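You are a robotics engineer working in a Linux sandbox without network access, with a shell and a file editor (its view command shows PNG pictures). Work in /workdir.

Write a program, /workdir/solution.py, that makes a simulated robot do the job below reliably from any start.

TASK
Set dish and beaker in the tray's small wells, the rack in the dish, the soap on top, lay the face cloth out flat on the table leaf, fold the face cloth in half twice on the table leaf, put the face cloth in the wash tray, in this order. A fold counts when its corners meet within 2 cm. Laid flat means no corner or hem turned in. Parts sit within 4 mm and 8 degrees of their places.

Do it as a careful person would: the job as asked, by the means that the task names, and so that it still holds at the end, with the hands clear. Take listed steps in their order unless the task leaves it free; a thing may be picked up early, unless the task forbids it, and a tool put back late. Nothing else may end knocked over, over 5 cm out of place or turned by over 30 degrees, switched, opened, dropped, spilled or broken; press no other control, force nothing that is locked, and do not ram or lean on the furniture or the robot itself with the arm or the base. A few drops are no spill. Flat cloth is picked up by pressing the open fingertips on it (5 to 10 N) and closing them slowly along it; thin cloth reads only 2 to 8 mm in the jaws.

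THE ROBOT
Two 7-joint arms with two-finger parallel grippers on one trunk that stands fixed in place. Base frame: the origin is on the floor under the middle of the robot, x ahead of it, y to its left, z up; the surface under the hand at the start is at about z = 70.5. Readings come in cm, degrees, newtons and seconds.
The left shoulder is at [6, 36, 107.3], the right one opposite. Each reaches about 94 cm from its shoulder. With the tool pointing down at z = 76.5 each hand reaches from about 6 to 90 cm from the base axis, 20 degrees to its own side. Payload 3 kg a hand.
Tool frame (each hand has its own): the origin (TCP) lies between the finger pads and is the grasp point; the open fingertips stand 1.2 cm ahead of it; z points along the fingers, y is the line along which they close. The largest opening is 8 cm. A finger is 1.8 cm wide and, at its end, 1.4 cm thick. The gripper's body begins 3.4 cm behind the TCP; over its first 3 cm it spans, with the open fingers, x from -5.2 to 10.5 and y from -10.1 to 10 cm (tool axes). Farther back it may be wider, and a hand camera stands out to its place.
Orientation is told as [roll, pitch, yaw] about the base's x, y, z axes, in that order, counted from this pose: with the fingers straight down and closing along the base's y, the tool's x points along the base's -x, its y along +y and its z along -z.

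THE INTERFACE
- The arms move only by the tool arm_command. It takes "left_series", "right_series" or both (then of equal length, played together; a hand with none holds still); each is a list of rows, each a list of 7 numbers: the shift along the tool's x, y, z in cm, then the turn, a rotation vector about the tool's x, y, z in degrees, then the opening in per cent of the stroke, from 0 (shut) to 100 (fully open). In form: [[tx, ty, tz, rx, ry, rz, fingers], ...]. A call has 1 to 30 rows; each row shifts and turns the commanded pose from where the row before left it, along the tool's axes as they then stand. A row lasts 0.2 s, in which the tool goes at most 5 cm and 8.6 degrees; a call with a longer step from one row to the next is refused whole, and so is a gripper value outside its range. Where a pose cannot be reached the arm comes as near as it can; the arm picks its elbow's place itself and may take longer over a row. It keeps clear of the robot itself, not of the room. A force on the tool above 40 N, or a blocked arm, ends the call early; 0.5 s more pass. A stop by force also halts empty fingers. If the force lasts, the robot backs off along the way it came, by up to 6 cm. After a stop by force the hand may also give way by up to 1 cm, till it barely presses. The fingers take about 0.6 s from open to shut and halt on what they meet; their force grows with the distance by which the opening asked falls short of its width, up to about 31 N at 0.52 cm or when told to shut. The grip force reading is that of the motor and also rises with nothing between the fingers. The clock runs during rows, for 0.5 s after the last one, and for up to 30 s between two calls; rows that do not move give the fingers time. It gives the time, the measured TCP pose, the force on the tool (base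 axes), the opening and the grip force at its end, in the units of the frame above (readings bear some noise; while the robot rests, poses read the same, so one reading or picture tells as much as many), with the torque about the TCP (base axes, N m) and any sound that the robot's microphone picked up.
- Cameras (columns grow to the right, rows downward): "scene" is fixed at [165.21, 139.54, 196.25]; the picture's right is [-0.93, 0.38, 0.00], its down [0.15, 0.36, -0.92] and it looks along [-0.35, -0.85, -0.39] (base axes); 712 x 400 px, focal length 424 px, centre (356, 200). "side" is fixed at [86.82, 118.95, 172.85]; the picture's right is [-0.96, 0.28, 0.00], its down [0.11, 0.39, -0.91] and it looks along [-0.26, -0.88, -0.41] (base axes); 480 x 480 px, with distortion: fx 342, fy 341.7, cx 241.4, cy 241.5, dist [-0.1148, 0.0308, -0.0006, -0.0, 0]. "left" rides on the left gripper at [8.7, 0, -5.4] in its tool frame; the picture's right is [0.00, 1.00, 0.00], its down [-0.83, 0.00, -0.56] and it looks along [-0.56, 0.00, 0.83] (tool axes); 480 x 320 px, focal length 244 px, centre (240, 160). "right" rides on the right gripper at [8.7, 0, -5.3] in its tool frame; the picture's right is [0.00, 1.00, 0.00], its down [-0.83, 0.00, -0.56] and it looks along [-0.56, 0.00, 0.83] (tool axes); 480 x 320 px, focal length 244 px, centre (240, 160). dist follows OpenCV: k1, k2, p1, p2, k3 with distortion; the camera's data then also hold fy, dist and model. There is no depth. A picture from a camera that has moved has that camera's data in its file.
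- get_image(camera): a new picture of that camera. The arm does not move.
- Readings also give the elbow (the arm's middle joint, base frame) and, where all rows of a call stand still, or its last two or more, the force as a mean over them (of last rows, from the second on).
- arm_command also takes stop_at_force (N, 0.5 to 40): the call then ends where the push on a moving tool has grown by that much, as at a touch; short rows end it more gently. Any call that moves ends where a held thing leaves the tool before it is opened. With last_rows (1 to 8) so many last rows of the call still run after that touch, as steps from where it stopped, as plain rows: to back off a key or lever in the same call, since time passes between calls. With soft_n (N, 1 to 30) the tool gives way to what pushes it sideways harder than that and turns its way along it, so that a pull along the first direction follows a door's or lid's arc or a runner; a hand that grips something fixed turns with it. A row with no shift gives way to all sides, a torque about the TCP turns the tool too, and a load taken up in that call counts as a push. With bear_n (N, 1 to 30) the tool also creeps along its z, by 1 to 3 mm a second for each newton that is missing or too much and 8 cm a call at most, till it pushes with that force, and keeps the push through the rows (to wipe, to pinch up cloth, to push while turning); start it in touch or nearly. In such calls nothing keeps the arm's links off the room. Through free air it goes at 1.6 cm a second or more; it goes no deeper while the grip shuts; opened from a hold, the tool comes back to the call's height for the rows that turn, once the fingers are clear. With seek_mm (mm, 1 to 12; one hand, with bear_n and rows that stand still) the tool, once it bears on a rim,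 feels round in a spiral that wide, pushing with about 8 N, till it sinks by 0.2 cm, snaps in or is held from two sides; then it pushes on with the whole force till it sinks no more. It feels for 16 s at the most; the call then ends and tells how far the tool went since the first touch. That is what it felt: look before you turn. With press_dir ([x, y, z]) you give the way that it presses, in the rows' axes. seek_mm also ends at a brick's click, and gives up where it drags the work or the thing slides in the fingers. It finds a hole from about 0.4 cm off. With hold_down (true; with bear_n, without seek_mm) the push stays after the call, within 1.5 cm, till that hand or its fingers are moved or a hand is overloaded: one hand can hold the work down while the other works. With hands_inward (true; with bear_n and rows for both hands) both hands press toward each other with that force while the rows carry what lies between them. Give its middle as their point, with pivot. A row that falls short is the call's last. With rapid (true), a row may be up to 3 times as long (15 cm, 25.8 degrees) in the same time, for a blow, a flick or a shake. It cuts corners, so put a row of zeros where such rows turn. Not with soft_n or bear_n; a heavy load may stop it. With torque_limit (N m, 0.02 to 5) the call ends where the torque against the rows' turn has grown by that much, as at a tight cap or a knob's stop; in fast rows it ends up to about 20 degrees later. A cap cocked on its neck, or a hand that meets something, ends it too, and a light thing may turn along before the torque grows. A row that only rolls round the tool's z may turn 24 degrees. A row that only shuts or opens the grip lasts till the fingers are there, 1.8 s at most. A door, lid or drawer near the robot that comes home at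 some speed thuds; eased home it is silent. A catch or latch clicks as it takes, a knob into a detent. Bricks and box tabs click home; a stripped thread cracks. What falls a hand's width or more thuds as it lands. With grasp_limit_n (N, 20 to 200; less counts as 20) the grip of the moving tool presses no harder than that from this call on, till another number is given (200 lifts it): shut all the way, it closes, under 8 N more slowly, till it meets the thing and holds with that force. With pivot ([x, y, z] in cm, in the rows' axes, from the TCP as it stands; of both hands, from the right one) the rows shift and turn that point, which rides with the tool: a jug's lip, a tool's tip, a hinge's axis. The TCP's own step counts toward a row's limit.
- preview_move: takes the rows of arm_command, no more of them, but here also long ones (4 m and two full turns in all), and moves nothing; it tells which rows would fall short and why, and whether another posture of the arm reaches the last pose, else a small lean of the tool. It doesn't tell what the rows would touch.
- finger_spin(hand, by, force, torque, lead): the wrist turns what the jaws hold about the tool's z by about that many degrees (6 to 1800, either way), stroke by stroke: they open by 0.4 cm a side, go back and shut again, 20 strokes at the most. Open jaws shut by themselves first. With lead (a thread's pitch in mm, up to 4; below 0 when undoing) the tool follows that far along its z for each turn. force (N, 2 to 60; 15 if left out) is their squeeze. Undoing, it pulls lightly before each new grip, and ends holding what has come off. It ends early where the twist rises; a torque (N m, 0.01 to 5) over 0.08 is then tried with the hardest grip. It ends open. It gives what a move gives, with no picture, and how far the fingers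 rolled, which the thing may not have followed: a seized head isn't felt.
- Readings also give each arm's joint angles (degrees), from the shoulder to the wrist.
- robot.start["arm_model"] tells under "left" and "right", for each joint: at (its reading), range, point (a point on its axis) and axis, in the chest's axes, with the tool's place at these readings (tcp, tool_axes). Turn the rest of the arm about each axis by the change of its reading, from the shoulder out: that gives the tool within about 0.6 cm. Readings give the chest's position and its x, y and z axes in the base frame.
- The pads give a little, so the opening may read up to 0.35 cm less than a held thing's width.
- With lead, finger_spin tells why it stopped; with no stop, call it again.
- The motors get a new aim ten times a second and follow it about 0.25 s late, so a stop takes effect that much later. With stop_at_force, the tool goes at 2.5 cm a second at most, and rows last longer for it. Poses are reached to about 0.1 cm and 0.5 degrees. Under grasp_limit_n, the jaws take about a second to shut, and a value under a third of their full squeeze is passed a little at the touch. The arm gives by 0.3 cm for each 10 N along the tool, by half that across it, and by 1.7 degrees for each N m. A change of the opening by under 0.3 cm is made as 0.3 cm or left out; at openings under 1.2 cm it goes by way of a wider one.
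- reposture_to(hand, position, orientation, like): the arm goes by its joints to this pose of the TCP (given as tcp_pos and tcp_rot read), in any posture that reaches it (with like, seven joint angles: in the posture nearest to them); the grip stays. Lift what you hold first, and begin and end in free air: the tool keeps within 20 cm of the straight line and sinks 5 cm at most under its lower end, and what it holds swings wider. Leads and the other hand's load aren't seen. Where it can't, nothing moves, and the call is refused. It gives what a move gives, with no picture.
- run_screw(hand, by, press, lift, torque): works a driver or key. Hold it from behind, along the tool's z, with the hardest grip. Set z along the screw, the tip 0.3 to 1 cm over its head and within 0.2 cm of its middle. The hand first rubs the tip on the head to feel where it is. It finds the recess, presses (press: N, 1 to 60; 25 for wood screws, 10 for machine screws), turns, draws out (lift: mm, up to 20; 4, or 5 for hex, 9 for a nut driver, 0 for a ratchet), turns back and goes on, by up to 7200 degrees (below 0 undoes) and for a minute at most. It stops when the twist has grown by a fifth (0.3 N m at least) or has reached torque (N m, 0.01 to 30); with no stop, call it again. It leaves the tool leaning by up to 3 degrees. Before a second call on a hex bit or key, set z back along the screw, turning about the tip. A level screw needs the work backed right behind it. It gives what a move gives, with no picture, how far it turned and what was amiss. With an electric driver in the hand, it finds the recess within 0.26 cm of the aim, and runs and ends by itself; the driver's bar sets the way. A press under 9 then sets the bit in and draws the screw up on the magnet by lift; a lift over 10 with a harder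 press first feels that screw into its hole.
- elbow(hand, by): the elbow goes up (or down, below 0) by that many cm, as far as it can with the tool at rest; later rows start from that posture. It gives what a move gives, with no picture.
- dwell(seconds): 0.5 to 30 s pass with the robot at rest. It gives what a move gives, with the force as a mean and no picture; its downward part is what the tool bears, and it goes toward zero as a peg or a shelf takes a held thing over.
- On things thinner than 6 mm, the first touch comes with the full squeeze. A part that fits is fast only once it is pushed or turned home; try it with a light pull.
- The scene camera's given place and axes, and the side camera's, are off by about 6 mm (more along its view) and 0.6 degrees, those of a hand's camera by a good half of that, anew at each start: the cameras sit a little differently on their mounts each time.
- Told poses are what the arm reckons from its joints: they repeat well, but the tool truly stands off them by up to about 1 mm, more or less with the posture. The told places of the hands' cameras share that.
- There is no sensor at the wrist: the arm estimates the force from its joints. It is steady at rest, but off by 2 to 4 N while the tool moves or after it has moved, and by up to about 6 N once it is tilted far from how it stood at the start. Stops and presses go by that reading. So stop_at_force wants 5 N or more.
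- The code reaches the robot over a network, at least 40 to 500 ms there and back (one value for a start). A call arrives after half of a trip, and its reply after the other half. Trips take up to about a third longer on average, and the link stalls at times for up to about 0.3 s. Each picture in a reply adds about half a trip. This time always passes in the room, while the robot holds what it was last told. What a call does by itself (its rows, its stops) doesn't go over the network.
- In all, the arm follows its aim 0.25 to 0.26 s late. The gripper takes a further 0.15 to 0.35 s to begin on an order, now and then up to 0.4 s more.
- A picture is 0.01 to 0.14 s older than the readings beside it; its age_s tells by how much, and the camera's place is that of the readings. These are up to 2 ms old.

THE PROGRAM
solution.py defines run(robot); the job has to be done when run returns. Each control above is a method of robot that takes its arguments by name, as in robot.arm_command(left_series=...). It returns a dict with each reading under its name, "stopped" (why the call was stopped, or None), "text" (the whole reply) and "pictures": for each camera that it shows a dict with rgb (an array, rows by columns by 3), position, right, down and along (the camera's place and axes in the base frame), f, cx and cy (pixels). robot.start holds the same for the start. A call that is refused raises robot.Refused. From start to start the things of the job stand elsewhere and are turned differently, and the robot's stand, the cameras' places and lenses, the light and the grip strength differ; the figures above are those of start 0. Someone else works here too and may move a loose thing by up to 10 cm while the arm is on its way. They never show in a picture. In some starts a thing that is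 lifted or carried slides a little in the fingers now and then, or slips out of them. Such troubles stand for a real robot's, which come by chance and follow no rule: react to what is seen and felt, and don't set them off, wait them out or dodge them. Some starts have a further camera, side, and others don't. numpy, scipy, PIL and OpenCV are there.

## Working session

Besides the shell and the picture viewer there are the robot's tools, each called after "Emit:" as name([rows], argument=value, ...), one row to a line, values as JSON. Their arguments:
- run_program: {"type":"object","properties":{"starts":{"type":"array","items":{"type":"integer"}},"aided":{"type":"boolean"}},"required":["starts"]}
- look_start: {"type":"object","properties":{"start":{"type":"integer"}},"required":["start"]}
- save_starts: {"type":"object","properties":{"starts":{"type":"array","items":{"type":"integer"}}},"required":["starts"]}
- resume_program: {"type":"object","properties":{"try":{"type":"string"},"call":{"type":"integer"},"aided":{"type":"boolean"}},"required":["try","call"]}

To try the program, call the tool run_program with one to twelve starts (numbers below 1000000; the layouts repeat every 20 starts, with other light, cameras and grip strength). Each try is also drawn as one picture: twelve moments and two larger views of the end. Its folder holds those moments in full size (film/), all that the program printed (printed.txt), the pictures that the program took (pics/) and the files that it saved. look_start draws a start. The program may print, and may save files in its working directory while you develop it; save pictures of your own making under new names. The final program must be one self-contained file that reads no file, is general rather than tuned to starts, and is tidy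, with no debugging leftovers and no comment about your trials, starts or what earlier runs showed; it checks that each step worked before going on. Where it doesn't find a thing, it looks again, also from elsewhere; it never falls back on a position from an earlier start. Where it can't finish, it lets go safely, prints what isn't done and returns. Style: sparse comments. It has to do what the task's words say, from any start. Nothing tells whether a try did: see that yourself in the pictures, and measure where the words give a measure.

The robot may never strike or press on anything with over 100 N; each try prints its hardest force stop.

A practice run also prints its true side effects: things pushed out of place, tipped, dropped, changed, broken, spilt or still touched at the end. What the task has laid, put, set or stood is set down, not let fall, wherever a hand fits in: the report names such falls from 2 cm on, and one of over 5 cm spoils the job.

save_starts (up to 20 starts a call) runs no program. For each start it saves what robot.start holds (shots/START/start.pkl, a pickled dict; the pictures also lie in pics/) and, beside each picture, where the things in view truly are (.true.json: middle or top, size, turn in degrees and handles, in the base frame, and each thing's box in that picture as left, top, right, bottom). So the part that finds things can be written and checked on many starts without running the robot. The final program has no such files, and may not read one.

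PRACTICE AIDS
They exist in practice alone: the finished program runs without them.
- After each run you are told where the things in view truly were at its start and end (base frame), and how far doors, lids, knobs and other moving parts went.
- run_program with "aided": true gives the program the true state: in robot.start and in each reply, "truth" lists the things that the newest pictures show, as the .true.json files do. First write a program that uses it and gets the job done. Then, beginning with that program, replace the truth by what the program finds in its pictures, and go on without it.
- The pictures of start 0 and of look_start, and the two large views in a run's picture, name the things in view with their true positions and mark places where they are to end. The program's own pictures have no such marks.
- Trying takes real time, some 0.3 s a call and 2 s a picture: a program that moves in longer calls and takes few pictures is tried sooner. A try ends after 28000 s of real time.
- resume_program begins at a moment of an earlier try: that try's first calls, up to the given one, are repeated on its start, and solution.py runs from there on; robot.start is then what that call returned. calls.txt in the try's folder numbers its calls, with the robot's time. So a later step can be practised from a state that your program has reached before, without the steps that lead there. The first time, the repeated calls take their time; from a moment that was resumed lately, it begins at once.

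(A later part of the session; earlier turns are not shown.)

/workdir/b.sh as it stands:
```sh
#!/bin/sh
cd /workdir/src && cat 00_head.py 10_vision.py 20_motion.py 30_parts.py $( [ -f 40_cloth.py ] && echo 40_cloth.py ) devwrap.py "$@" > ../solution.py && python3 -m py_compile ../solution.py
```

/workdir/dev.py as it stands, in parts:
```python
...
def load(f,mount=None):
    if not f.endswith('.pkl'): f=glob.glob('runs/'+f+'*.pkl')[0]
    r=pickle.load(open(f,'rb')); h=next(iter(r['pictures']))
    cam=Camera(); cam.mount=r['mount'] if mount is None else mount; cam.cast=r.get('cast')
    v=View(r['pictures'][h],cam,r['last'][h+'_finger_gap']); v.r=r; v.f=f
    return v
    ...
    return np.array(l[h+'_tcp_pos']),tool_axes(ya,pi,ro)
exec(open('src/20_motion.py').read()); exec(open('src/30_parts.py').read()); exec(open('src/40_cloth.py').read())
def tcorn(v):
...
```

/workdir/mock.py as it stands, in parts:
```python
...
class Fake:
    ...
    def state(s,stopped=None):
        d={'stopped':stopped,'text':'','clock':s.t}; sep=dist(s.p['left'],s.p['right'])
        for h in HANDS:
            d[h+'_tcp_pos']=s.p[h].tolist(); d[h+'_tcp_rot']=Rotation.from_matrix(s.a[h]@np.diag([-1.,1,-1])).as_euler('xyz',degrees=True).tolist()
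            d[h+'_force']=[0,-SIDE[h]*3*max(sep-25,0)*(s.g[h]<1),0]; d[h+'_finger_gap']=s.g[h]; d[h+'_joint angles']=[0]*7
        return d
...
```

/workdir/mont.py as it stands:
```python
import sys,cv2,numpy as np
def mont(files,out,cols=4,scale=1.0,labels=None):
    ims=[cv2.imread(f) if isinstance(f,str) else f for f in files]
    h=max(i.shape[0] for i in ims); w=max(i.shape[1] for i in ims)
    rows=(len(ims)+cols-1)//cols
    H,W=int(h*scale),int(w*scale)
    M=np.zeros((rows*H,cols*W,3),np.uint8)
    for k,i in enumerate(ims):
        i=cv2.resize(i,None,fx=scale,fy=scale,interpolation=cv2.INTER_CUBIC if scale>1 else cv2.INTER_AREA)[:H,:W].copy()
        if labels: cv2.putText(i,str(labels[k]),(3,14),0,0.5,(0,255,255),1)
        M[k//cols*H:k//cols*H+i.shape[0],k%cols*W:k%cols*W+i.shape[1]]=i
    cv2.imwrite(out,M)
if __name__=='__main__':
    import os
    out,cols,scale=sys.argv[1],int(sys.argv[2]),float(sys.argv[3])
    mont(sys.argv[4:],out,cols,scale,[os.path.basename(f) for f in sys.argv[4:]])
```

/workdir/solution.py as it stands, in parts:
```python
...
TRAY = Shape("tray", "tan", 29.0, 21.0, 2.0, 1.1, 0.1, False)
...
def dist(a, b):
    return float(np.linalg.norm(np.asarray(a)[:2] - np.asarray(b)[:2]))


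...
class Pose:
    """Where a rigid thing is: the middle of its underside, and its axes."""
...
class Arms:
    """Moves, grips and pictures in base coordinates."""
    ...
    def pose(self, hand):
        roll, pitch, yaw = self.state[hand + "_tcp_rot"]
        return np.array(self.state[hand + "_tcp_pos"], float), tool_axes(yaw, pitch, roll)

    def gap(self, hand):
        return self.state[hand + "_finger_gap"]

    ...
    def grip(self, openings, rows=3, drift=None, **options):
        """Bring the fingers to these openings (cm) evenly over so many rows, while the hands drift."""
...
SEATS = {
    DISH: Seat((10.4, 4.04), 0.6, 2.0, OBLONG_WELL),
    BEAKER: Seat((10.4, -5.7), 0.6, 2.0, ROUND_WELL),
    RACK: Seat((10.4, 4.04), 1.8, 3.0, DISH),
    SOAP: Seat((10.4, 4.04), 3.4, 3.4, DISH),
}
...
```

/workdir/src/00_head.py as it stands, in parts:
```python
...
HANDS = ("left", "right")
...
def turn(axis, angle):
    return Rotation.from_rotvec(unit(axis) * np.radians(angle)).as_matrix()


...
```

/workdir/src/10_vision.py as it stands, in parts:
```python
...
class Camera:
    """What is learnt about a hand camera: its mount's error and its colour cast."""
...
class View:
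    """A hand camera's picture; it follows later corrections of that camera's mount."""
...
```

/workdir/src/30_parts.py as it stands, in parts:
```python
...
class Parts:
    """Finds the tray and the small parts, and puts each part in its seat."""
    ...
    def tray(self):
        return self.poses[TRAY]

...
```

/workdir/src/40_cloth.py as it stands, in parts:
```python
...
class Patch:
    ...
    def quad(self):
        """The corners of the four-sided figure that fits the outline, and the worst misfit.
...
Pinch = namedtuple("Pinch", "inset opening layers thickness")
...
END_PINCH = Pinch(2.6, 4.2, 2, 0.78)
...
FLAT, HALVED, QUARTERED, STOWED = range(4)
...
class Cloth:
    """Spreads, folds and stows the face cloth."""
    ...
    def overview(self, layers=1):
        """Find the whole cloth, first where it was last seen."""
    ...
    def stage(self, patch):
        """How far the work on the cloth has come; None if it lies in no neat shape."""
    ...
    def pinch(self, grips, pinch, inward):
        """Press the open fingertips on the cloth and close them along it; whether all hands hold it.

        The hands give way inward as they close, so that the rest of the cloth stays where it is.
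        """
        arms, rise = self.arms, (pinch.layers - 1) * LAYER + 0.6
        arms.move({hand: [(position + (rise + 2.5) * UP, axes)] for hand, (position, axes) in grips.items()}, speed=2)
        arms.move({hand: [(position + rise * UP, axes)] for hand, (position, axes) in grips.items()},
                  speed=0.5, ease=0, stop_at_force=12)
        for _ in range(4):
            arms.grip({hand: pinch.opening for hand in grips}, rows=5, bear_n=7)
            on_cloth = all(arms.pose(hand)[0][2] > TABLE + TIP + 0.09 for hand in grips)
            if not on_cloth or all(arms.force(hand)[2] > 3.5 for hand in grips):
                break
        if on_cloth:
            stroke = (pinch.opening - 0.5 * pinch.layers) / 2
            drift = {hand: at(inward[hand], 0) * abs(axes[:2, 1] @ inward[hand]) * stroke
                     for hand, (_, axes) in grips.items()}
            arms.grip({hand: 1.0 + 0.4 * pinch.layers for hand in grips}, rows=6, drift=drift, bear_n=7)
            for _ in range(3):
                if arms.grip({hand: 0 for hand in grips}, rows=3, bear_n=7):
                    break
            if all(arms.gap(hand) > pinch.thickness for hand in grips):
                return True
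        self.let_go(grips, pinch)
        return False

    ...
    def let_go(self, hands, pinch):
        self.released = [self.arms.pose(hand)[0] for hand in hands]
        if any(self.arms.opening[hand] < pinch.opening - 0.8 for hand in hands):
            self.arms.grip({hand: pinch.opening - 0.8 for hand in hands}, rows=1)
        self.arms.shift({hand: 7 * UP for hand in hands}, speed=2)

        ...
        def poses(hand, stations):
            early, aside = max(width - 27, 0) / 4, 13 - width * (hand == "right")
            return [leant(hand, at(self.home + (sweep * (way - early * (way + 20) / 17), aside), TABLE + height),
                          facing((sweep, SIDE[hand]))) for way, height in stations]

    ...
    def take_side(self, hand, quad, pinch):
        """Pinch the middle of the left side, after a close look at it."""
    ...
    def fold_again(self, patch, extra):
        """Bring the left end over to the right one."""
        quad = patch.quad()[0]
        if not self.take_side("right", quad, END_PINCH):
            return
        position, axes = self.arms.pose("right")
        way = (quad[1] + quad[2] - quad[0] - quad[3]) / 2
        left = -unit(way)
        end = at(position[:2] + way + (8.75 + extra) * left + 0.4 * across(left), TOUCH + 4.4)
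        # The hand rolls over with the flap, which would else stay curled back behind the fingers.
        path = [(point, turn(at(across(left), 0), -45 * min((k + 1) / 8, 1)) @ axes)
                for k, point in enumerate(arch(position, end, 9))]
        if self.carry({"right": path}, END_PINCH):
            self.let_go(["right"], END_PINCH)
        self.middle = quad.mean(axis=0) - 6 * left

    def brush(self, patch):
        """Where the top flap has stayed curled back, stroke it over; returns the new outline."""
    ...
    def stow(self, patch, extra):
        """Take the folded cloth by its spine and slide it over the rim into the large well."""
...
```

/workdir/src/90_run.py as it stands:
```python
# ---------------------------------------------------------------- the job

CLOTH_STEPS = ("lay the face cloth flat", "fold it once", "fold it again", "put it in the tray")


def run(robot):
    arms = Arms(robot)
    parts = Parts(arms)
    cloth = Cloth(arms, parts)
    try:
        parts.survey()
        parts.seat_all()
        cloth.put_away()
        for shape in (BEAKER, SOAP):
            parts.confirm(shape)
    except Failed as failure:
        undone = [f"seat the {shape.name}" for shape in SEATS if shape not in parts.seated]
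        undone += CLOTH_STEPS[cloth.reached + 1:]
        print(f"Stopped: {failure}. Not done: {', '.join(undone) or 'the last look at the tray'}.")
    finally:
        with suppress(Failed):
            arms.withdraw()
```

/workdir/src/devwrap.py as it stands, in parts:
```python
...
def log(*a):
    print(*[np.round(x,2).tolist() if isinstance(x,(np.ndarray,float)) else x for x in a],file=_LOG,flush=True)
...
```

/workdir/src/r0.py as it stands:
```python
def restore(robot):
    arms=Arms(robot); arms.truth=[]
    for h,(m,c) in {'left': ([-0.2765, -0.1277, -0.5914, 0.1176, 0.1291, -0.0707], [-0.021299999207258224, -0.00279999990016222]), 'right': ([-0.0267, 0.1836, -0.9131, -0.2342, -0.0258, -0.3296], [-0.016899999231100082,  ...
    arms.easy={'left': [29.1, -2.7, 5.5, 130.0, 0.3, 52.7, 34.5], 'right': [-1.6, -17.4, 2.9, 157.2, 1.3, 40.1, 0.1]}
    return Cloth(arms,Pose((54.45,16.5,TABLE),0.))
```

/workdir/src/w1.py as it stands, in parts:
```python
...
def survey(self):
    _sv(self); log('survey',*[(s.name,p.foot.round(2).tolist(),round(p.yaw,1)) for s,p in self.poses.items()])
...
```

View /workdir/m1.png

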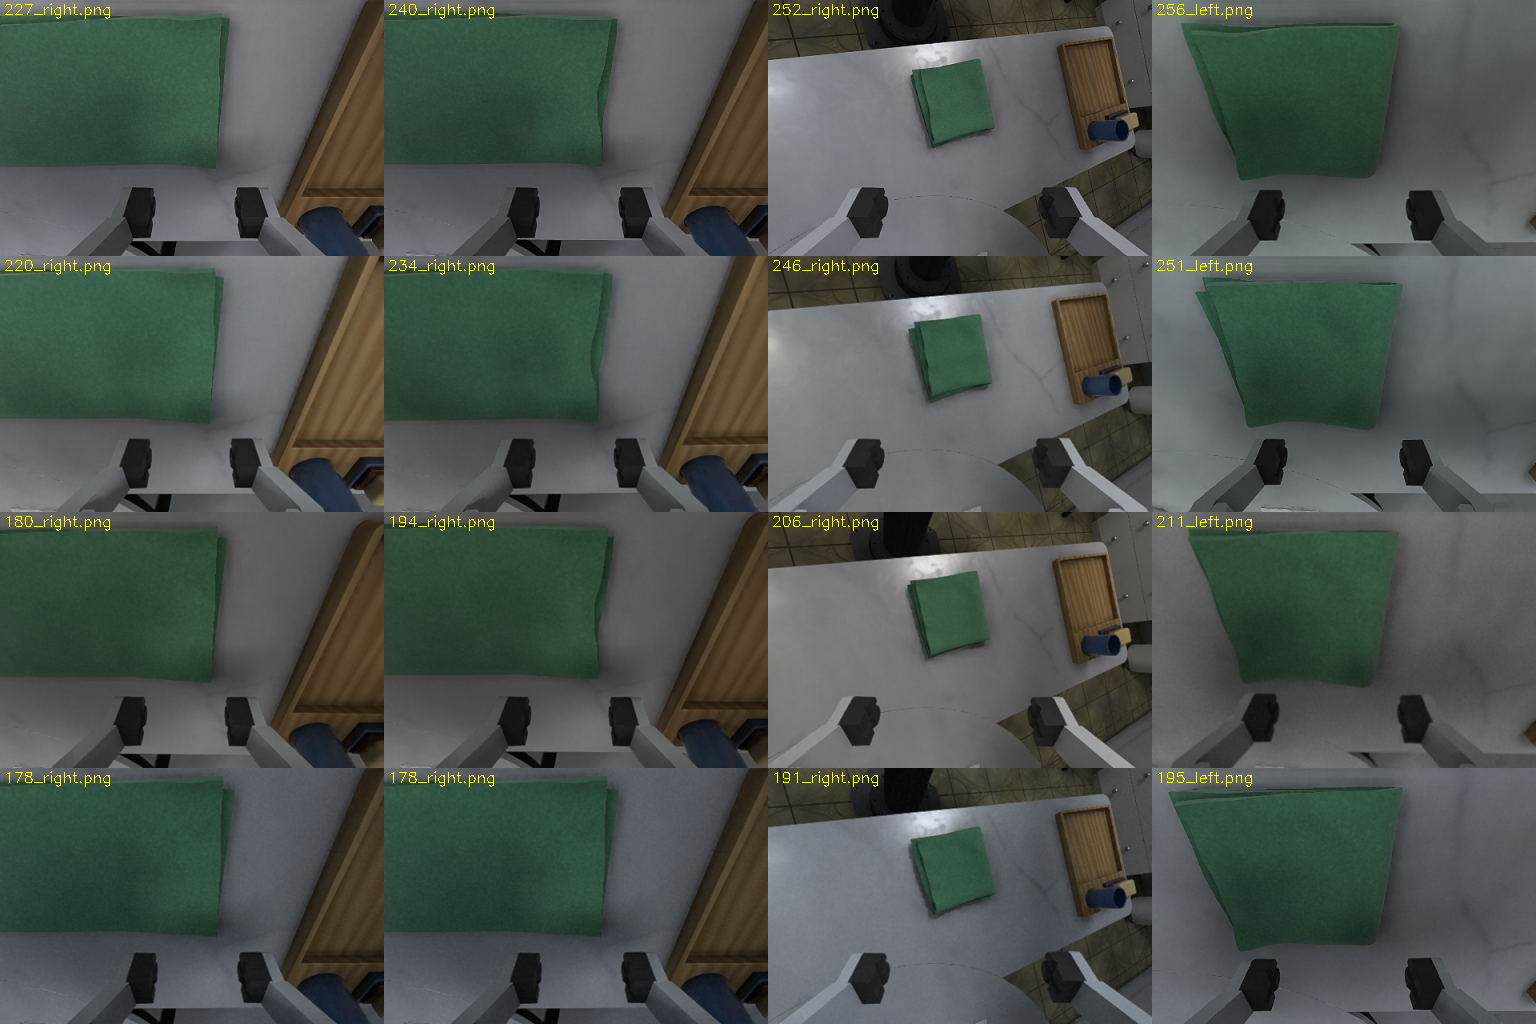

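```bash
cd /workdir; cat > mounts.py <<'E'
"""replay the survey of an unaided run and write src/r0.py with restore()"""
from dev import *
import json,sys,glob,os
from PIL import Image
d=sys.argv[1]
F=[f for f in sorted(glob.glob(f'runs/{d}/pics/*.json'),key=lambda f:int(os.path.basename(f).split('_')[0])) if not os.path.basename(f).startswith('000')]
class A:
    cameras={h:Camera() for h in HANDS}; k=0
    def inspect(s,hand,*a,**k):
        f=F[s.k]; s.k+=1; assert hand in f,(hand,f)
        p=json.load(open(f)); p['rgb']=np.array(Image.open(f[:-5]+'.png').convert('RGB')); return View(p,s.cameras[hand],8.)
a=A(); pa=Parts(a); pa.survey()
M={h:(c.mount.round(4).tolist(),None if c.cast is None else np.round(c.cast,4).tolist()) for h,c in a.cameras.items()}
print(f'{int(d.split("start")[1])}:({M},{pa.tray.foot.round(2).tolist()},{pa.tray.yaw:.2f}),')
E
python3 mounts.py 057_start237; python3 mounts.py 057_start229; python3 mounts.py 057_start220
for s in 237 229 220; do echo $s; tail -62 runs/057_start$s/calls.txt | head -30 | awk '{printf "%s %s %s; ", $1,$2,substr($4,1,3)} END{print ""}'; done
```

```text
237:({'left': ([0.3355, 0.1646, -0.1731, -0.0389, -0.0136, -0.5445], [-0.0034000000450760126, -0.002199999988079071]), 'right': ([0.0381, 0.0843, 0.0424, -0.3247, 0.5319, -0.1455], [0.0038999998942017555, 0.0017000000225380063])},[49.52, 36.61, 70.5],-0.01),
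229:({'left': ([0.0695, -0.0224, -0.8025, -0.0451, -0.2382, -0.0297], [-0.05559999868273735, 0.017000000923871994]), 'right': ([-0.2911, 0.2773, -0.1512, 0.054, 0.6052, 0.5554], [-0.01940000057220459, 0.012400000356137753])},[59.49, 21.71, 70.5],-0.24),
220:({'left': ([-0.102, -0.2507, 0.1797, -0.3183, 0.1892, -0.0571], [-0.05389999970793724, -0.00800000037997961]), 'right': ([-0.5725, 0.0877, 0.019, -0.1879, 0.3898, 0.4705], [-0.007000000216066837, 0.0430000014603138])},[59.59, 31.57, 70.5],-0.22),
237
131 236.6 arm; 132 236.8 get; 133 237.2 get; 134 241.7 arm; 135 242.0 get; 136 242.4 get; 137 244.2 arm; 138 246.2 arm; 139 247.9 arm; 140 249.9 arm; 141 252.5 arm; 142 256.5 arm; 143 257.9 arm; 144 259.6 arm; 145 263.6 arm; 146 263.9 get; 147 264.3 get; 148 267.5 arm; 149 267.8 get; 150 269.7 arm; 151 271.7 arm; 152 273.5 arm; 153 276.0 arm; 154 278.1 arm; 155 280.5 arm; 156 282.3 arm; 157 286.0 arm; 158 286.3 get; 159 286.7 get; 160 290.5 arm; 
229
168 318.4 get; 169 322.8 arm; 170 323.1 get; 171 323.5 get; 172 325.2 arm; 173 327.2 arm; 174 328.9 arm; 175 330.9 arm; 176 333.1 arm; 177 337.1 arm; 178 338.5 arm; 179 340.4 arm; 180 344.5 arm; 181 344.8 get; 182 345.2 get; 183 349.2 arm; 184 349.4 get; 185 351.3 arm; 186 353.1 arm; 187 354.9 arm; 188 356.7 arm; 189 358.6 arm; 190 365.2 arm; 191 367.9 arm; 192 369.7 arm; 193 373.7 arm; 194 373.9 get; 195 374.3 get; 196 378.3 arm; 197 378.6 get; 
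220
173 330.0 arm; 174 330.1 get; 175 330.4 get; 176 334.8 arm; 177 335.0 get; 178 335.2 get; 179 337.0 arm; 180 338.8 arm; 181 340.5 arm; 182 342.4 arm; 183 348.8 arm; 184 352.9 arm; 185 354.2 arm; 186 355.9 arm; 187 360.0 arm; 188 360.1 get; 189 360.4 get; 190 363.7 arm; 191 363.9 get; 192 365.8 arm; 193 367.5 arm; 194 369.2 arm; 195 371.1 arm; 196 377.7 arm; 197 380.1 arm; 198 381.8 arm; 199 385.2 arm; 200 385.4 get; 201 385.6 get; 202 389.7 arm; 
```

```bash
cd /workdir; python3 - <<'E'
p='src/40_cloth.py'
s=open(p).read()
old='''            if all(arms.gap(hand) > pinch.thickness for hand in grips):
                return True
'''
new=old+'''            # Opening the way they closed, the fingers smooth out what they have gathered.
            arms.grip({hand: pinch.opening for hand in grips}, rows=8,
                      drift={hand: -way for hand, way in drift.items()}, bear_n=7)
'''
assert old in s; s=s.replace(old,new)
open(p,'w').write(s)
E
cat > src/r0.py <<'E'
SAVED={237:({'left': ([0.3355, 0.1646, -0.1731, -0.0389, -0.0136, -0.5445], [-0.0034, -0.0022]), 'right': ([0.0381, 0.0843, 0.0424, -0.3247, 0.5319, -0.1455], [0.0039, 0.0017])},[49.52, 36.61, 70.5],-0.01),
229:({'left': ([0.0695, -0.0224, -0.8025, -0.0451, -0.2382, -0.0297], [-0.0556, 0.017]), 'right': ([-0.2911, 0.2773, -0.1512, 0.054, 0.6052, 0.5554], [-0.0194, 0.0124])},[59.49, 21.71, 70.5],-0.24),
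220:({'left': ([-0.102, -0.2507, 0.1797, -0.3183, 0.1892, -0.0571], [-0.0539, -0.008]), 'right': ([-0.5725, 0.0877, 0.019, -0.1879, 0.3898, 0.4705], [-0.007, 0.043])},[59.59, 31.57, 70.5],-0.22)}
def restore(robot):
    arms=Arms(robot); arms.truth=[]
    M,foot,yaw=min(SAVED.values(),key=lambda v:dist(np.array(v[1])+(-6.5,-24.5,0),arms.pose('right')[0]))
    for h,(m,c) in M.items(): arms.cameras[h].mount[:]=m; arms.cameras[h].cast=np.array(c)
    arms.easy={'left':[6.4, 6.1, 4.8, 128.3, -0.7, 45.7, 11.7],'right':[10.7, 10.9, 4.4, 111.3, -1.0, 57.8, 15.6]}
    parts=Parts(arms); parts.poses[TRAY]=Pose(foot,float(yaw)); parts.leaf_x=foot[0]+1; parts.seated=set(SEATS)
    cl=Cloth(arms,parts); cl.middle=cl.home-(7,0); cl.crease_side=1
    log('## restored',foot,arms.pose('right')[0],arms.gap('right'))
    return cl
E
cat > src/e26.py <<'E'
def run(robot):
    cl=restore(robot); arms=cl.arms; arms.opening['right']=0
    axes=arms.pose('right')[1]; back=axes[:,1]*np.sign(axes[1,1])*1.6
    arms.grip({'right':4.2},rows=8,drift={'right':back},bear_n=7)
    cl.let_go(['right'],END_PINCH)
    p=cl.overview(4)
    for k in range(3):
        cl.fold_again(p,0); p=cl.brush(cl.overview(4))
        if cl.stage(p)!=HALVED: break
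    if cl.stage(p)==QUARTERED: cl.stow(p,0); cl.overview(4)
E
./b.sh clog.py r0.py e26.py
```

```text
(no output)
```

Emit:
resume_program(try="057_start237", call=154, aided=true)

```text
start 237: the program ran to its end; ended at 384 s after 53 calls; force stops 0; side effects: none; picture: runs/058_start237/film.png
truly, at the start (base frame, cm): soap dish middle [63.6, 13.9, 71.7], turned -79.0 degrees; soap rack middle [55.4, -6.8, 71.3], turned -66.0 degrees; bar of soap middle [55.0, 10.8, 71.6], turned -87.0 degrees; beaker middle [53.4, 19.1, 74.5], turned -94.0 degrees; face cloth middle [39.9, 5.1, 72.4], its own corners [[37.0, 15.6, 70.8], [32.0, 6.1, 70.8], [43.0, -9.4, 70.8], [41.7, 15.4, 73.7]], 35% lying open; table leaf top [50.5, -9.5, 70.5], turned -90.0 degrees; wash tray top [45.5, 36.5, 71.1], turned -90.0 degrees; wash tray middle [49.5, 36.5, 71.5], turned -90.0 degrees; cotton wipe middle [79.0, -13.3, 70.7], its own corners [[74.9, -18.3, 70.6], [81.4, -19.0, 70.8], [83.0, -8.3, 70.6], [76.5, -7.6, 70.7]], 100% lying open; cotton wipe middle [82.6, -25.3, 72.6], its own corners [[83.1, -29.6, 72.4], [86.3, -23.8, 72.4], [86.4, -23.5, 72.6], [83.2, -29.3, 72.7]], 57% lying open; cotton wipe middle [82.2, -25.1, 72.1], its own corners [[81.7, -20.9, 72.1], [78.5, -26.7, 72.0], [78.4, -26.9, 72.2], [81.6, -21.1, 72.4]], 57% lying open; cotton wipe middle [82.5, -25.4, 71.5], its own corners [[83.1, -29.6, 71.4], [86.2, -23.8, 71.3], [86.3, -23.6, 71.6], [83.2, -29.4, 71.6]], 57% lying open; cotton wipe middle [82.2, -25.2, 71.0], its own corners [[81.7, -21.0, 70.9], [78.5, -26.8, 70.8], [78.4, -27.0, 71.1], [81.6, -21.2, 71.1]], 57% lying open; small drawer middle [84.2, -26.2, 71.9], turned -119.0 degrees; cotton wipe middle [87.4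, -28.1, 73.2], its own corners [[88.0, -32.3, 73.4], [91.1, -26.5, 73.0], [91.2, -26.2, 73.3], [88.1, -32.1, 73.6]], 58% lying open; cotton wipe middle [81.9, -34.8, 73.1], its own corners [[81.9, -39.1, 72.9], [85.7, -33.7, 72.9], [85.9, -33.5, 73.2], [82.1, -38.9, 73.2]], 57% lying open
truly, at the end (base frame, cm): soap dish middle [60.0, 40.5, 72.3], turned -90.0 degrees; soap rack middle [60.0, 40.5, 73.1], turned -91.0 degrees; bar of soap middle [60.1, 40.5, 75.0], turned -90.0 degrees; beaker middle [59.9, 30.8, 75.1], turned -88.0 degrees; face cloth middle [45.5, 36.7, 72.4], its own corners [[38.2, 30.5, 74.1], [38.8, 29.3, 71.4], [38.5, 29.6, 72.0], [38.2, 29.3, 72.6]], 26% lying open; table leaf top [50.5, -9.5, 70.5], turned -90.0 degrees; wash tray top [45.5, 36.5, 71.1], turned -90.0 degrees; wash tray middle [49.5, 36.5, 71.5], turned -90.0 degrees
```

```bash
cd /workdir; cut -c1-330 runs/058_start237/log.txt
```

```text
## restored [49.52, 36.61, 70.5] [43.25, 12.22, 72.43] 0.43
  t280 run-grip 8 {'bear_n': 7} ('r', [43.26, 13.72, 72.34], [-0.6, -0.1, 1.1], [-0.3, -1.9, 4.4], 4.2) 
  t282 shift-move 5  ('r', [43.18, 13.67, 79.03], [-0.1, 0.0, 1.1], [-1.0, 0.9, 0.6], 4.17) 
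  t286 travel-move 11  ('l', [51.38, 15.81, 100.37], [-25.6, 33.9, 0.3], [0.4, 0.6, -0.6], 7.96) ('r', [51.34, -12.42, 100.64], [25.8, 33.8, 0.0], [0.7, -1.0, -2.6], 7.97) 
look 0 left overview-views_of 
look 1 right overview-views_of 
## overview n1 area 432 [[35.9, 16.4], [37.0, -13.2], [51.1, -12.9], [50.8, 16.4]] [29.6, 14.1, 29.3, 14.8] misfit 0.5 ruck 0.0 stage 1 TRUE ([[36.6, 16.6, 70.8], [36.6, -12.7, 71.1], [36.8, -13.4, 71.9], [35.9, 16.0, 71.9]], 0.51)
  t291 travel-move 10  ('l', [39.99, 51.96, 99.95], [-0.1, 0.0, 0.1], [-0.8, -0.3, 0.0], 7.96) ('r', [43.27, 13.79, 82.04], [0.0, 0.2, 0.4], [0.5, 0.2, 0.9], 4.17) 
look 2 right take_side-close_up 
  t293 pinch-move 5  ('r', [43.4, 13.57, 75.52], [-0.1, 0.2, 0.9], [-1.3, 0.2, 2.1], 4.17) 
  t295 pinch-move 5 {'stop_at_force': 12} ('r', [43.41, 13.5, 73.03], [0.1, -0.3, 0.9], [-0.8, 0.0, -0.2], 4.17) 
  t296 pinch-grip 5 {'bear_n': 7} ('r', [43.43, 13.55, 72.43], [0.1, -0.4, 0.9], [0.4, -1.1, 5.7], 4.18) 
  t298 pinch-grip 6 {'bear_n': 7} ('r', [43.51, 12.11, 72.39], [0.4, -0.4, 1.0], [-0.3, 2.7, 6.8], 1.73) 
  t301 pinch-grip 3 {'bear_n': 7} ('r', [43.54, 12.01, 72.42], [0.1, -0.4, 0.7], [-1.4, 1.4, 6.0], 0.43) 
  t303 pinch-grip 8 {'bear_n': 7} ('r', [43.49, 13.48, 72.36], [0.0, -0.3, 0.6], [-1.0, -1.0, 5.2], 4.21) 
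  t305 shift-move 5  ('r', [43.43, 13.44, 79.07], [0.2, -0.3, 0.5], [0.7, 2.7, -0.6], 4.19) 
## take_side False 4.19 [43.43, 13.44, 79.07]
## fold_again True t305
  t308 travel-move 11  ('l', [51.41, 15.91, 100.51], [-25.7, 33.8, 0.0], [-2.1, 0.8, -1.3], 7.96) ('r', [51.54, -12.3, 100.53], [26.1, 33.8, 0.1], [-1.2, 1.3, -2.0], 7.99) 
look 3 left overview-views_of 
look 4 right overview-views_of 
## overview n4 area 431 [[36.1, 16.3], [36.9, -13.3], [51.0, -12.9], [50.9, 16.3]] [29.6, 14.1, 29.2, 14.8] misfit 0.4 ruck 0.0 stage 1 TRUE ([[36.7, 16.6, 70.8], [36.6, -12.7, 71.1], [36.8, -13.4, 71.9], [36.1, 16.0, 71.9]], 0.51)
## brush True t308
  t312 travel-move 10  ('l', [39.91, 52.0, 99.87], [-0.4, 0.1, 0.2], [0.1, -0.1, 0.3], 7.96) ('r', [43.38, 13.65, 82.03], [-0.3, 0.3, 1.0], [-0.5, -1.0, 1.0], 4.19) 
look 5 right take_side-close_up 
  t314 pinch-move 5  ('r', [43.52, 13.46, 75.46], [0.2, 0.2, 0.5], [-1.2, 0.7, -0.7], 4.19) 
  t316 pinch-move 5 {'stop_at_force': 12} ('r', [43.43, 13.38, 73.14], [0.0, -0.2, 0.5], [0.5, 0.3, 0.8], 4.19) 
  t318 pinch-grip 5 {'bear_n': 7} ('r', [43.47, 13.44, 72.44], [0.0, -0.3, 0.5], [0.8, -0.6, 5.1], 4.19) 
  t320 pinch-grip 6 {'bear_n': 7} ('r', [43.56, 11.99, 72.41], [0.1, -0.4, 0.8], [-0.7, 2.7, 7.4], 1.76) 
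  t328 pinch-grip 3 {'bear_n': 7} ('r', [43.54, 11.93, 72.45], [0.3, -0.5, 0.8], [-1.2, -1.0, 7.1], 0.81) 
## take_side True 0.81 [43.54, 11.93, 72.45]
look 6 right fold_again-carry 
## held ([[38.2, 15.9, 70.8], [36.6, -12.7, 71.1], [36.8, -13.4, 71.9], [37.5, 15.9, 71.7]], 0.48)
  t332 carry-move 15  ('r', [43.47, -8.83, 76.22], [45.0, 0.0, 0.6], [-0.2, 0.5, -0.7], 0.43) 
## carry True [[43.5, -8.8, 76.2]]
look 7 right fold_again-carry 
## over ([[38.7, -1.5, 73.4], [36.6, -12.8, 71.1], [36.7, -13.4, 71.8], [36.6, -5.5, 75.6]], 0.26)
  t334 let_go-grip 1  ('r', [43.47, -8.85, 76.18], [44.9, 0.1, 0.6], [0.9, -0.6, -1.2], 3.43) 
  t335 shift-move 5  ('r', [43.4, -8.88, 83.15], [44.8, 0.1, 0.6], [1.4, 0.9, -0.5], 3.43) 
## fold_again True t335
  t338 travel-move 11  ('l', [51.57, 9.72, 100.42], [-25.8, 33.9, 0.0], [-1.7, 1.9, 1.5], 7.96) ('r', [51.67, -18.62, 100.52], [26.1, 33.8, -0.1], [0.8, 0.0, -1.6], 8.0) 
look 8 left overview-views_of 
look 9 right overview-views_of 
## overview n9 area 225 [[35.8, 2.1], [37.0, -13.5], [51.2, -12.8], [50.8, 1.8]] [15.7, 14.2, 14.7, 15.0] misfit 0.5 ruck 29.0 stage None TRUE ([[41.2, -2.0, 73.8], [36.6, -12.8, 70.9], [36.7, -13.4, 71.5], [36.7, -13.5, 72.1]], 0.26)
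  t344 travel-move 18  ('r', [43.38, -2.02, 76.32], [0.3, 0.1, 93.3], [-0.8, 1.2, 1.2], 8.0) ('l', [39.96, 51.98, 100.05], [0.0, 0.1, -0.2], [1.5, 0.1, 0.2], 7.96) 
  t346 brush-move 7  ('r', [44.02, -12.3, 78.67], [0.0, -0.3, 92.9], [-0.4, 0.2, -0.5], 8.0) 
  t350 travel-move 17  ('l', [51.58, 8.64, 100.48], [-26.0, 33.8, 0.2], [-2.0, 1.2, -0.1], 7.96) ('r', [51.36, -19.59, 100.58], [26.0, 33.8, -0.2], [-0.3, 0.0, -0.5], 8.0) 
look 10 left overview-views_of 
look 11 right overview-views_of 
## overview n11 area 230 [[35.7, 2.1], [36.3, -13.5], [51.1, -12.9], [50.8, 1.8]] [15.7, 14.8, 14.7, 15.0] misfit 0.6 ruck 2.2 stage 2 TRUE ([[36.4, -12.1, 73.5], [36.5, -12.8, 70.9], [36.6, -13.4, 71.5], [36.6, -13.5, 72.1]], 0.27)
## brush True t350
  t354 travel-move 9  ('l', [57.72, 36.71, 95.22], [-0.3, 34.1, 0.0], [-0.8, -0.6, 0.5], 7.96) ('r', [40.12, -52.09, 100.1], [-0.1, 0.2, 0.2], [0.0, 1.9, 0.5], 8.0) 
look 12 left follow_tray-inspect 
  t357 travel-move 11  ('l', [43.13, -1.86, 81.8], [0.1, 0.0, 0.3], [0.8, 0.7, 1.0], 6.46) ('r', [40.01, -52.01, 99.99], [0.0, 0.2, 0.2], [0.2, 0.1, 0.8], 8.0) 
look 13 left take_side-close_up 
  t359 pinch-move 4  ('l', [43.38, -1.94, 76.41], [0.1, 0.0, 0.8], [-0.6, -0.7, 0.2], 6.46) 
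  t361 pinch-move 6 {'stop_at_force': 12} ('l', [43.33, -1.85, 73.83], [0.1, 0.0, 0.8], [0.0, -1.2, 2.9], 6.46) 
  t363 pinch-grip 5 {'bear_n': 7} ('l', [43.33, -1.89, 73.35], [0.0, 0.0, 0.8], [-0.3, 0.4, 2.3], 6.45) 
  t365 pinch-grip 5 {'bear_n': 7} ('l', [43.34, -1.92, 73.01], [-0.1, 0.0, 0.7], [-0.7, 0.9, 6.3], 6.42) 
  t367 pinch-grip 6 {'bear_n': 7} ('l', [43.4, -4.04, 72.95], [-0.2, -0.3, 0.7], [-0.5, 2.8, 7.5], 2.62) 
  t369 pinch-grip 3 {'bear_n': 7} ('l', [43.39, -4.18, 72.98], [-0.1, -0.1, 0.8], [-0.5, -0.9, 7.4], 1.68) 
## take_side True 1.68 [43.39, -4.18, 72.98]
  t375 carry-move 25  ('l', [45.56, 40.34, 74.09], [0.1, 0.0, -0.1], [-1.0, -0.7, 1.4], 1.66) 
## carry True [[45.6, 40.3, 74.1]]
  t376 let_go-grip 1  ('l', [45.52, 40.36, 74.04], [0.0, 0.1, -0.1], [-0.3, 0.8, 1.8], 5.66) 
  t378 shift-move 5  ('l', [45.51, 40.4, 81.02], [0.1, 0.0, -0.1], [0.2, -0.4, -0.7], 5.66) 
## stow True t377
  t383 travel-move 19  ('l', [53.34, 50.76, 100.53], [-25.8, 33.9, 0.0], [-0.8, 0.0, -1.3], 7.96) ('r', [53.58, 22.44, 100.59], [26.0, 33.7, -0.1], [-0.3, -0.7, -1.2], 8.0) 
look 14 left overview-views_of 
look 15 right overview-views_of 
## overview n15 area 222 [[37.9, 44.1], [37.5, 29.6], [53.1, 29.6], [52.9, 43.8]] [14.5, 15.6, 14.1, 14.9] misfit 0.5 ruck 0.0 stage 3 TRUE ([[38.2, 30.5, 74.1], [38.8, 29.3, 71.4], [38.5, 29.6, 72.0], [38.2, 29.3, 72.6]], 0.26)
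```

```bash
cd /workdir; cat > src/w4.py <<'E'
VAR=[('std',7,0,2.6,4.2),('10N',10,0,2.6,4.2),('tilt4',7,4,2.6,4.2),('in2.9',7,0,2.9,4.2),('tilt4in2.3',7,4,2.3,4.2)]
CUR=[None]; GAP=[0]
_send4=Arms.send
def send(self,rows,**o):
    if CUR[0] and 'bear_n' in o: o['bear_n']=CUR[0][1]
    ok=_send4(self,rows,**o)
    if self.opening['right']==0: GAP[0]=self.gap('right')
    return ok
Arms.send=send
_pinch4=Cloth.pinch
def pinch(self,grips,p,inward):
    if CUR[0]: grips={h:(q,turn((1,0,0),-CUR[0][2])@ax) for h,(q,ax) in grips.items()}
    return _pinch4(self,grips,p,inward)
Cloth.pinch=pinch
_fa4=Cloth.fold_again
def fold_again(self,patch,extra):
    if not hasattr(self,'tested'):
        self.tested=True; k=int(self.arms.state['clock']*10)%5
        for n,v in enumerate((VAR[k:]+VAR[:k])[:4]):
            CUR[0]=v; GAP[0]=0; self.take_side('right',patch.quad()[0],Pinch(v[3],v[4],2,9)); CUR[0]=None
            log('#V',n,v[0],GAP[0])
        patch=self.overview(4)
    _fa4(self,patch,extra)
Cloth.fold_again=fold_again
CAP=32
E
sed -i 's/(8.75 + extra) \* left/8.75 * left/' src/40_cloth.py; ./b.sh 90_run.py clog.py w1.py w4.py; timeout 500 python3 mock.py | tail -3
```

```text
45.5 36.5 shake_ pull lay fold_o fold_a stow [25.4 64. ] 228 []
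65.5 31.5 shake_ pull lay fold_o fold_a stow [31.7 72.3] 230 [('travel', 'reach', 'left')]
65.5 31.5 shake_ pull lay fold_o fold_a stow [31.7 71.1] 225 [('travel', 'reach', 'left')]
```

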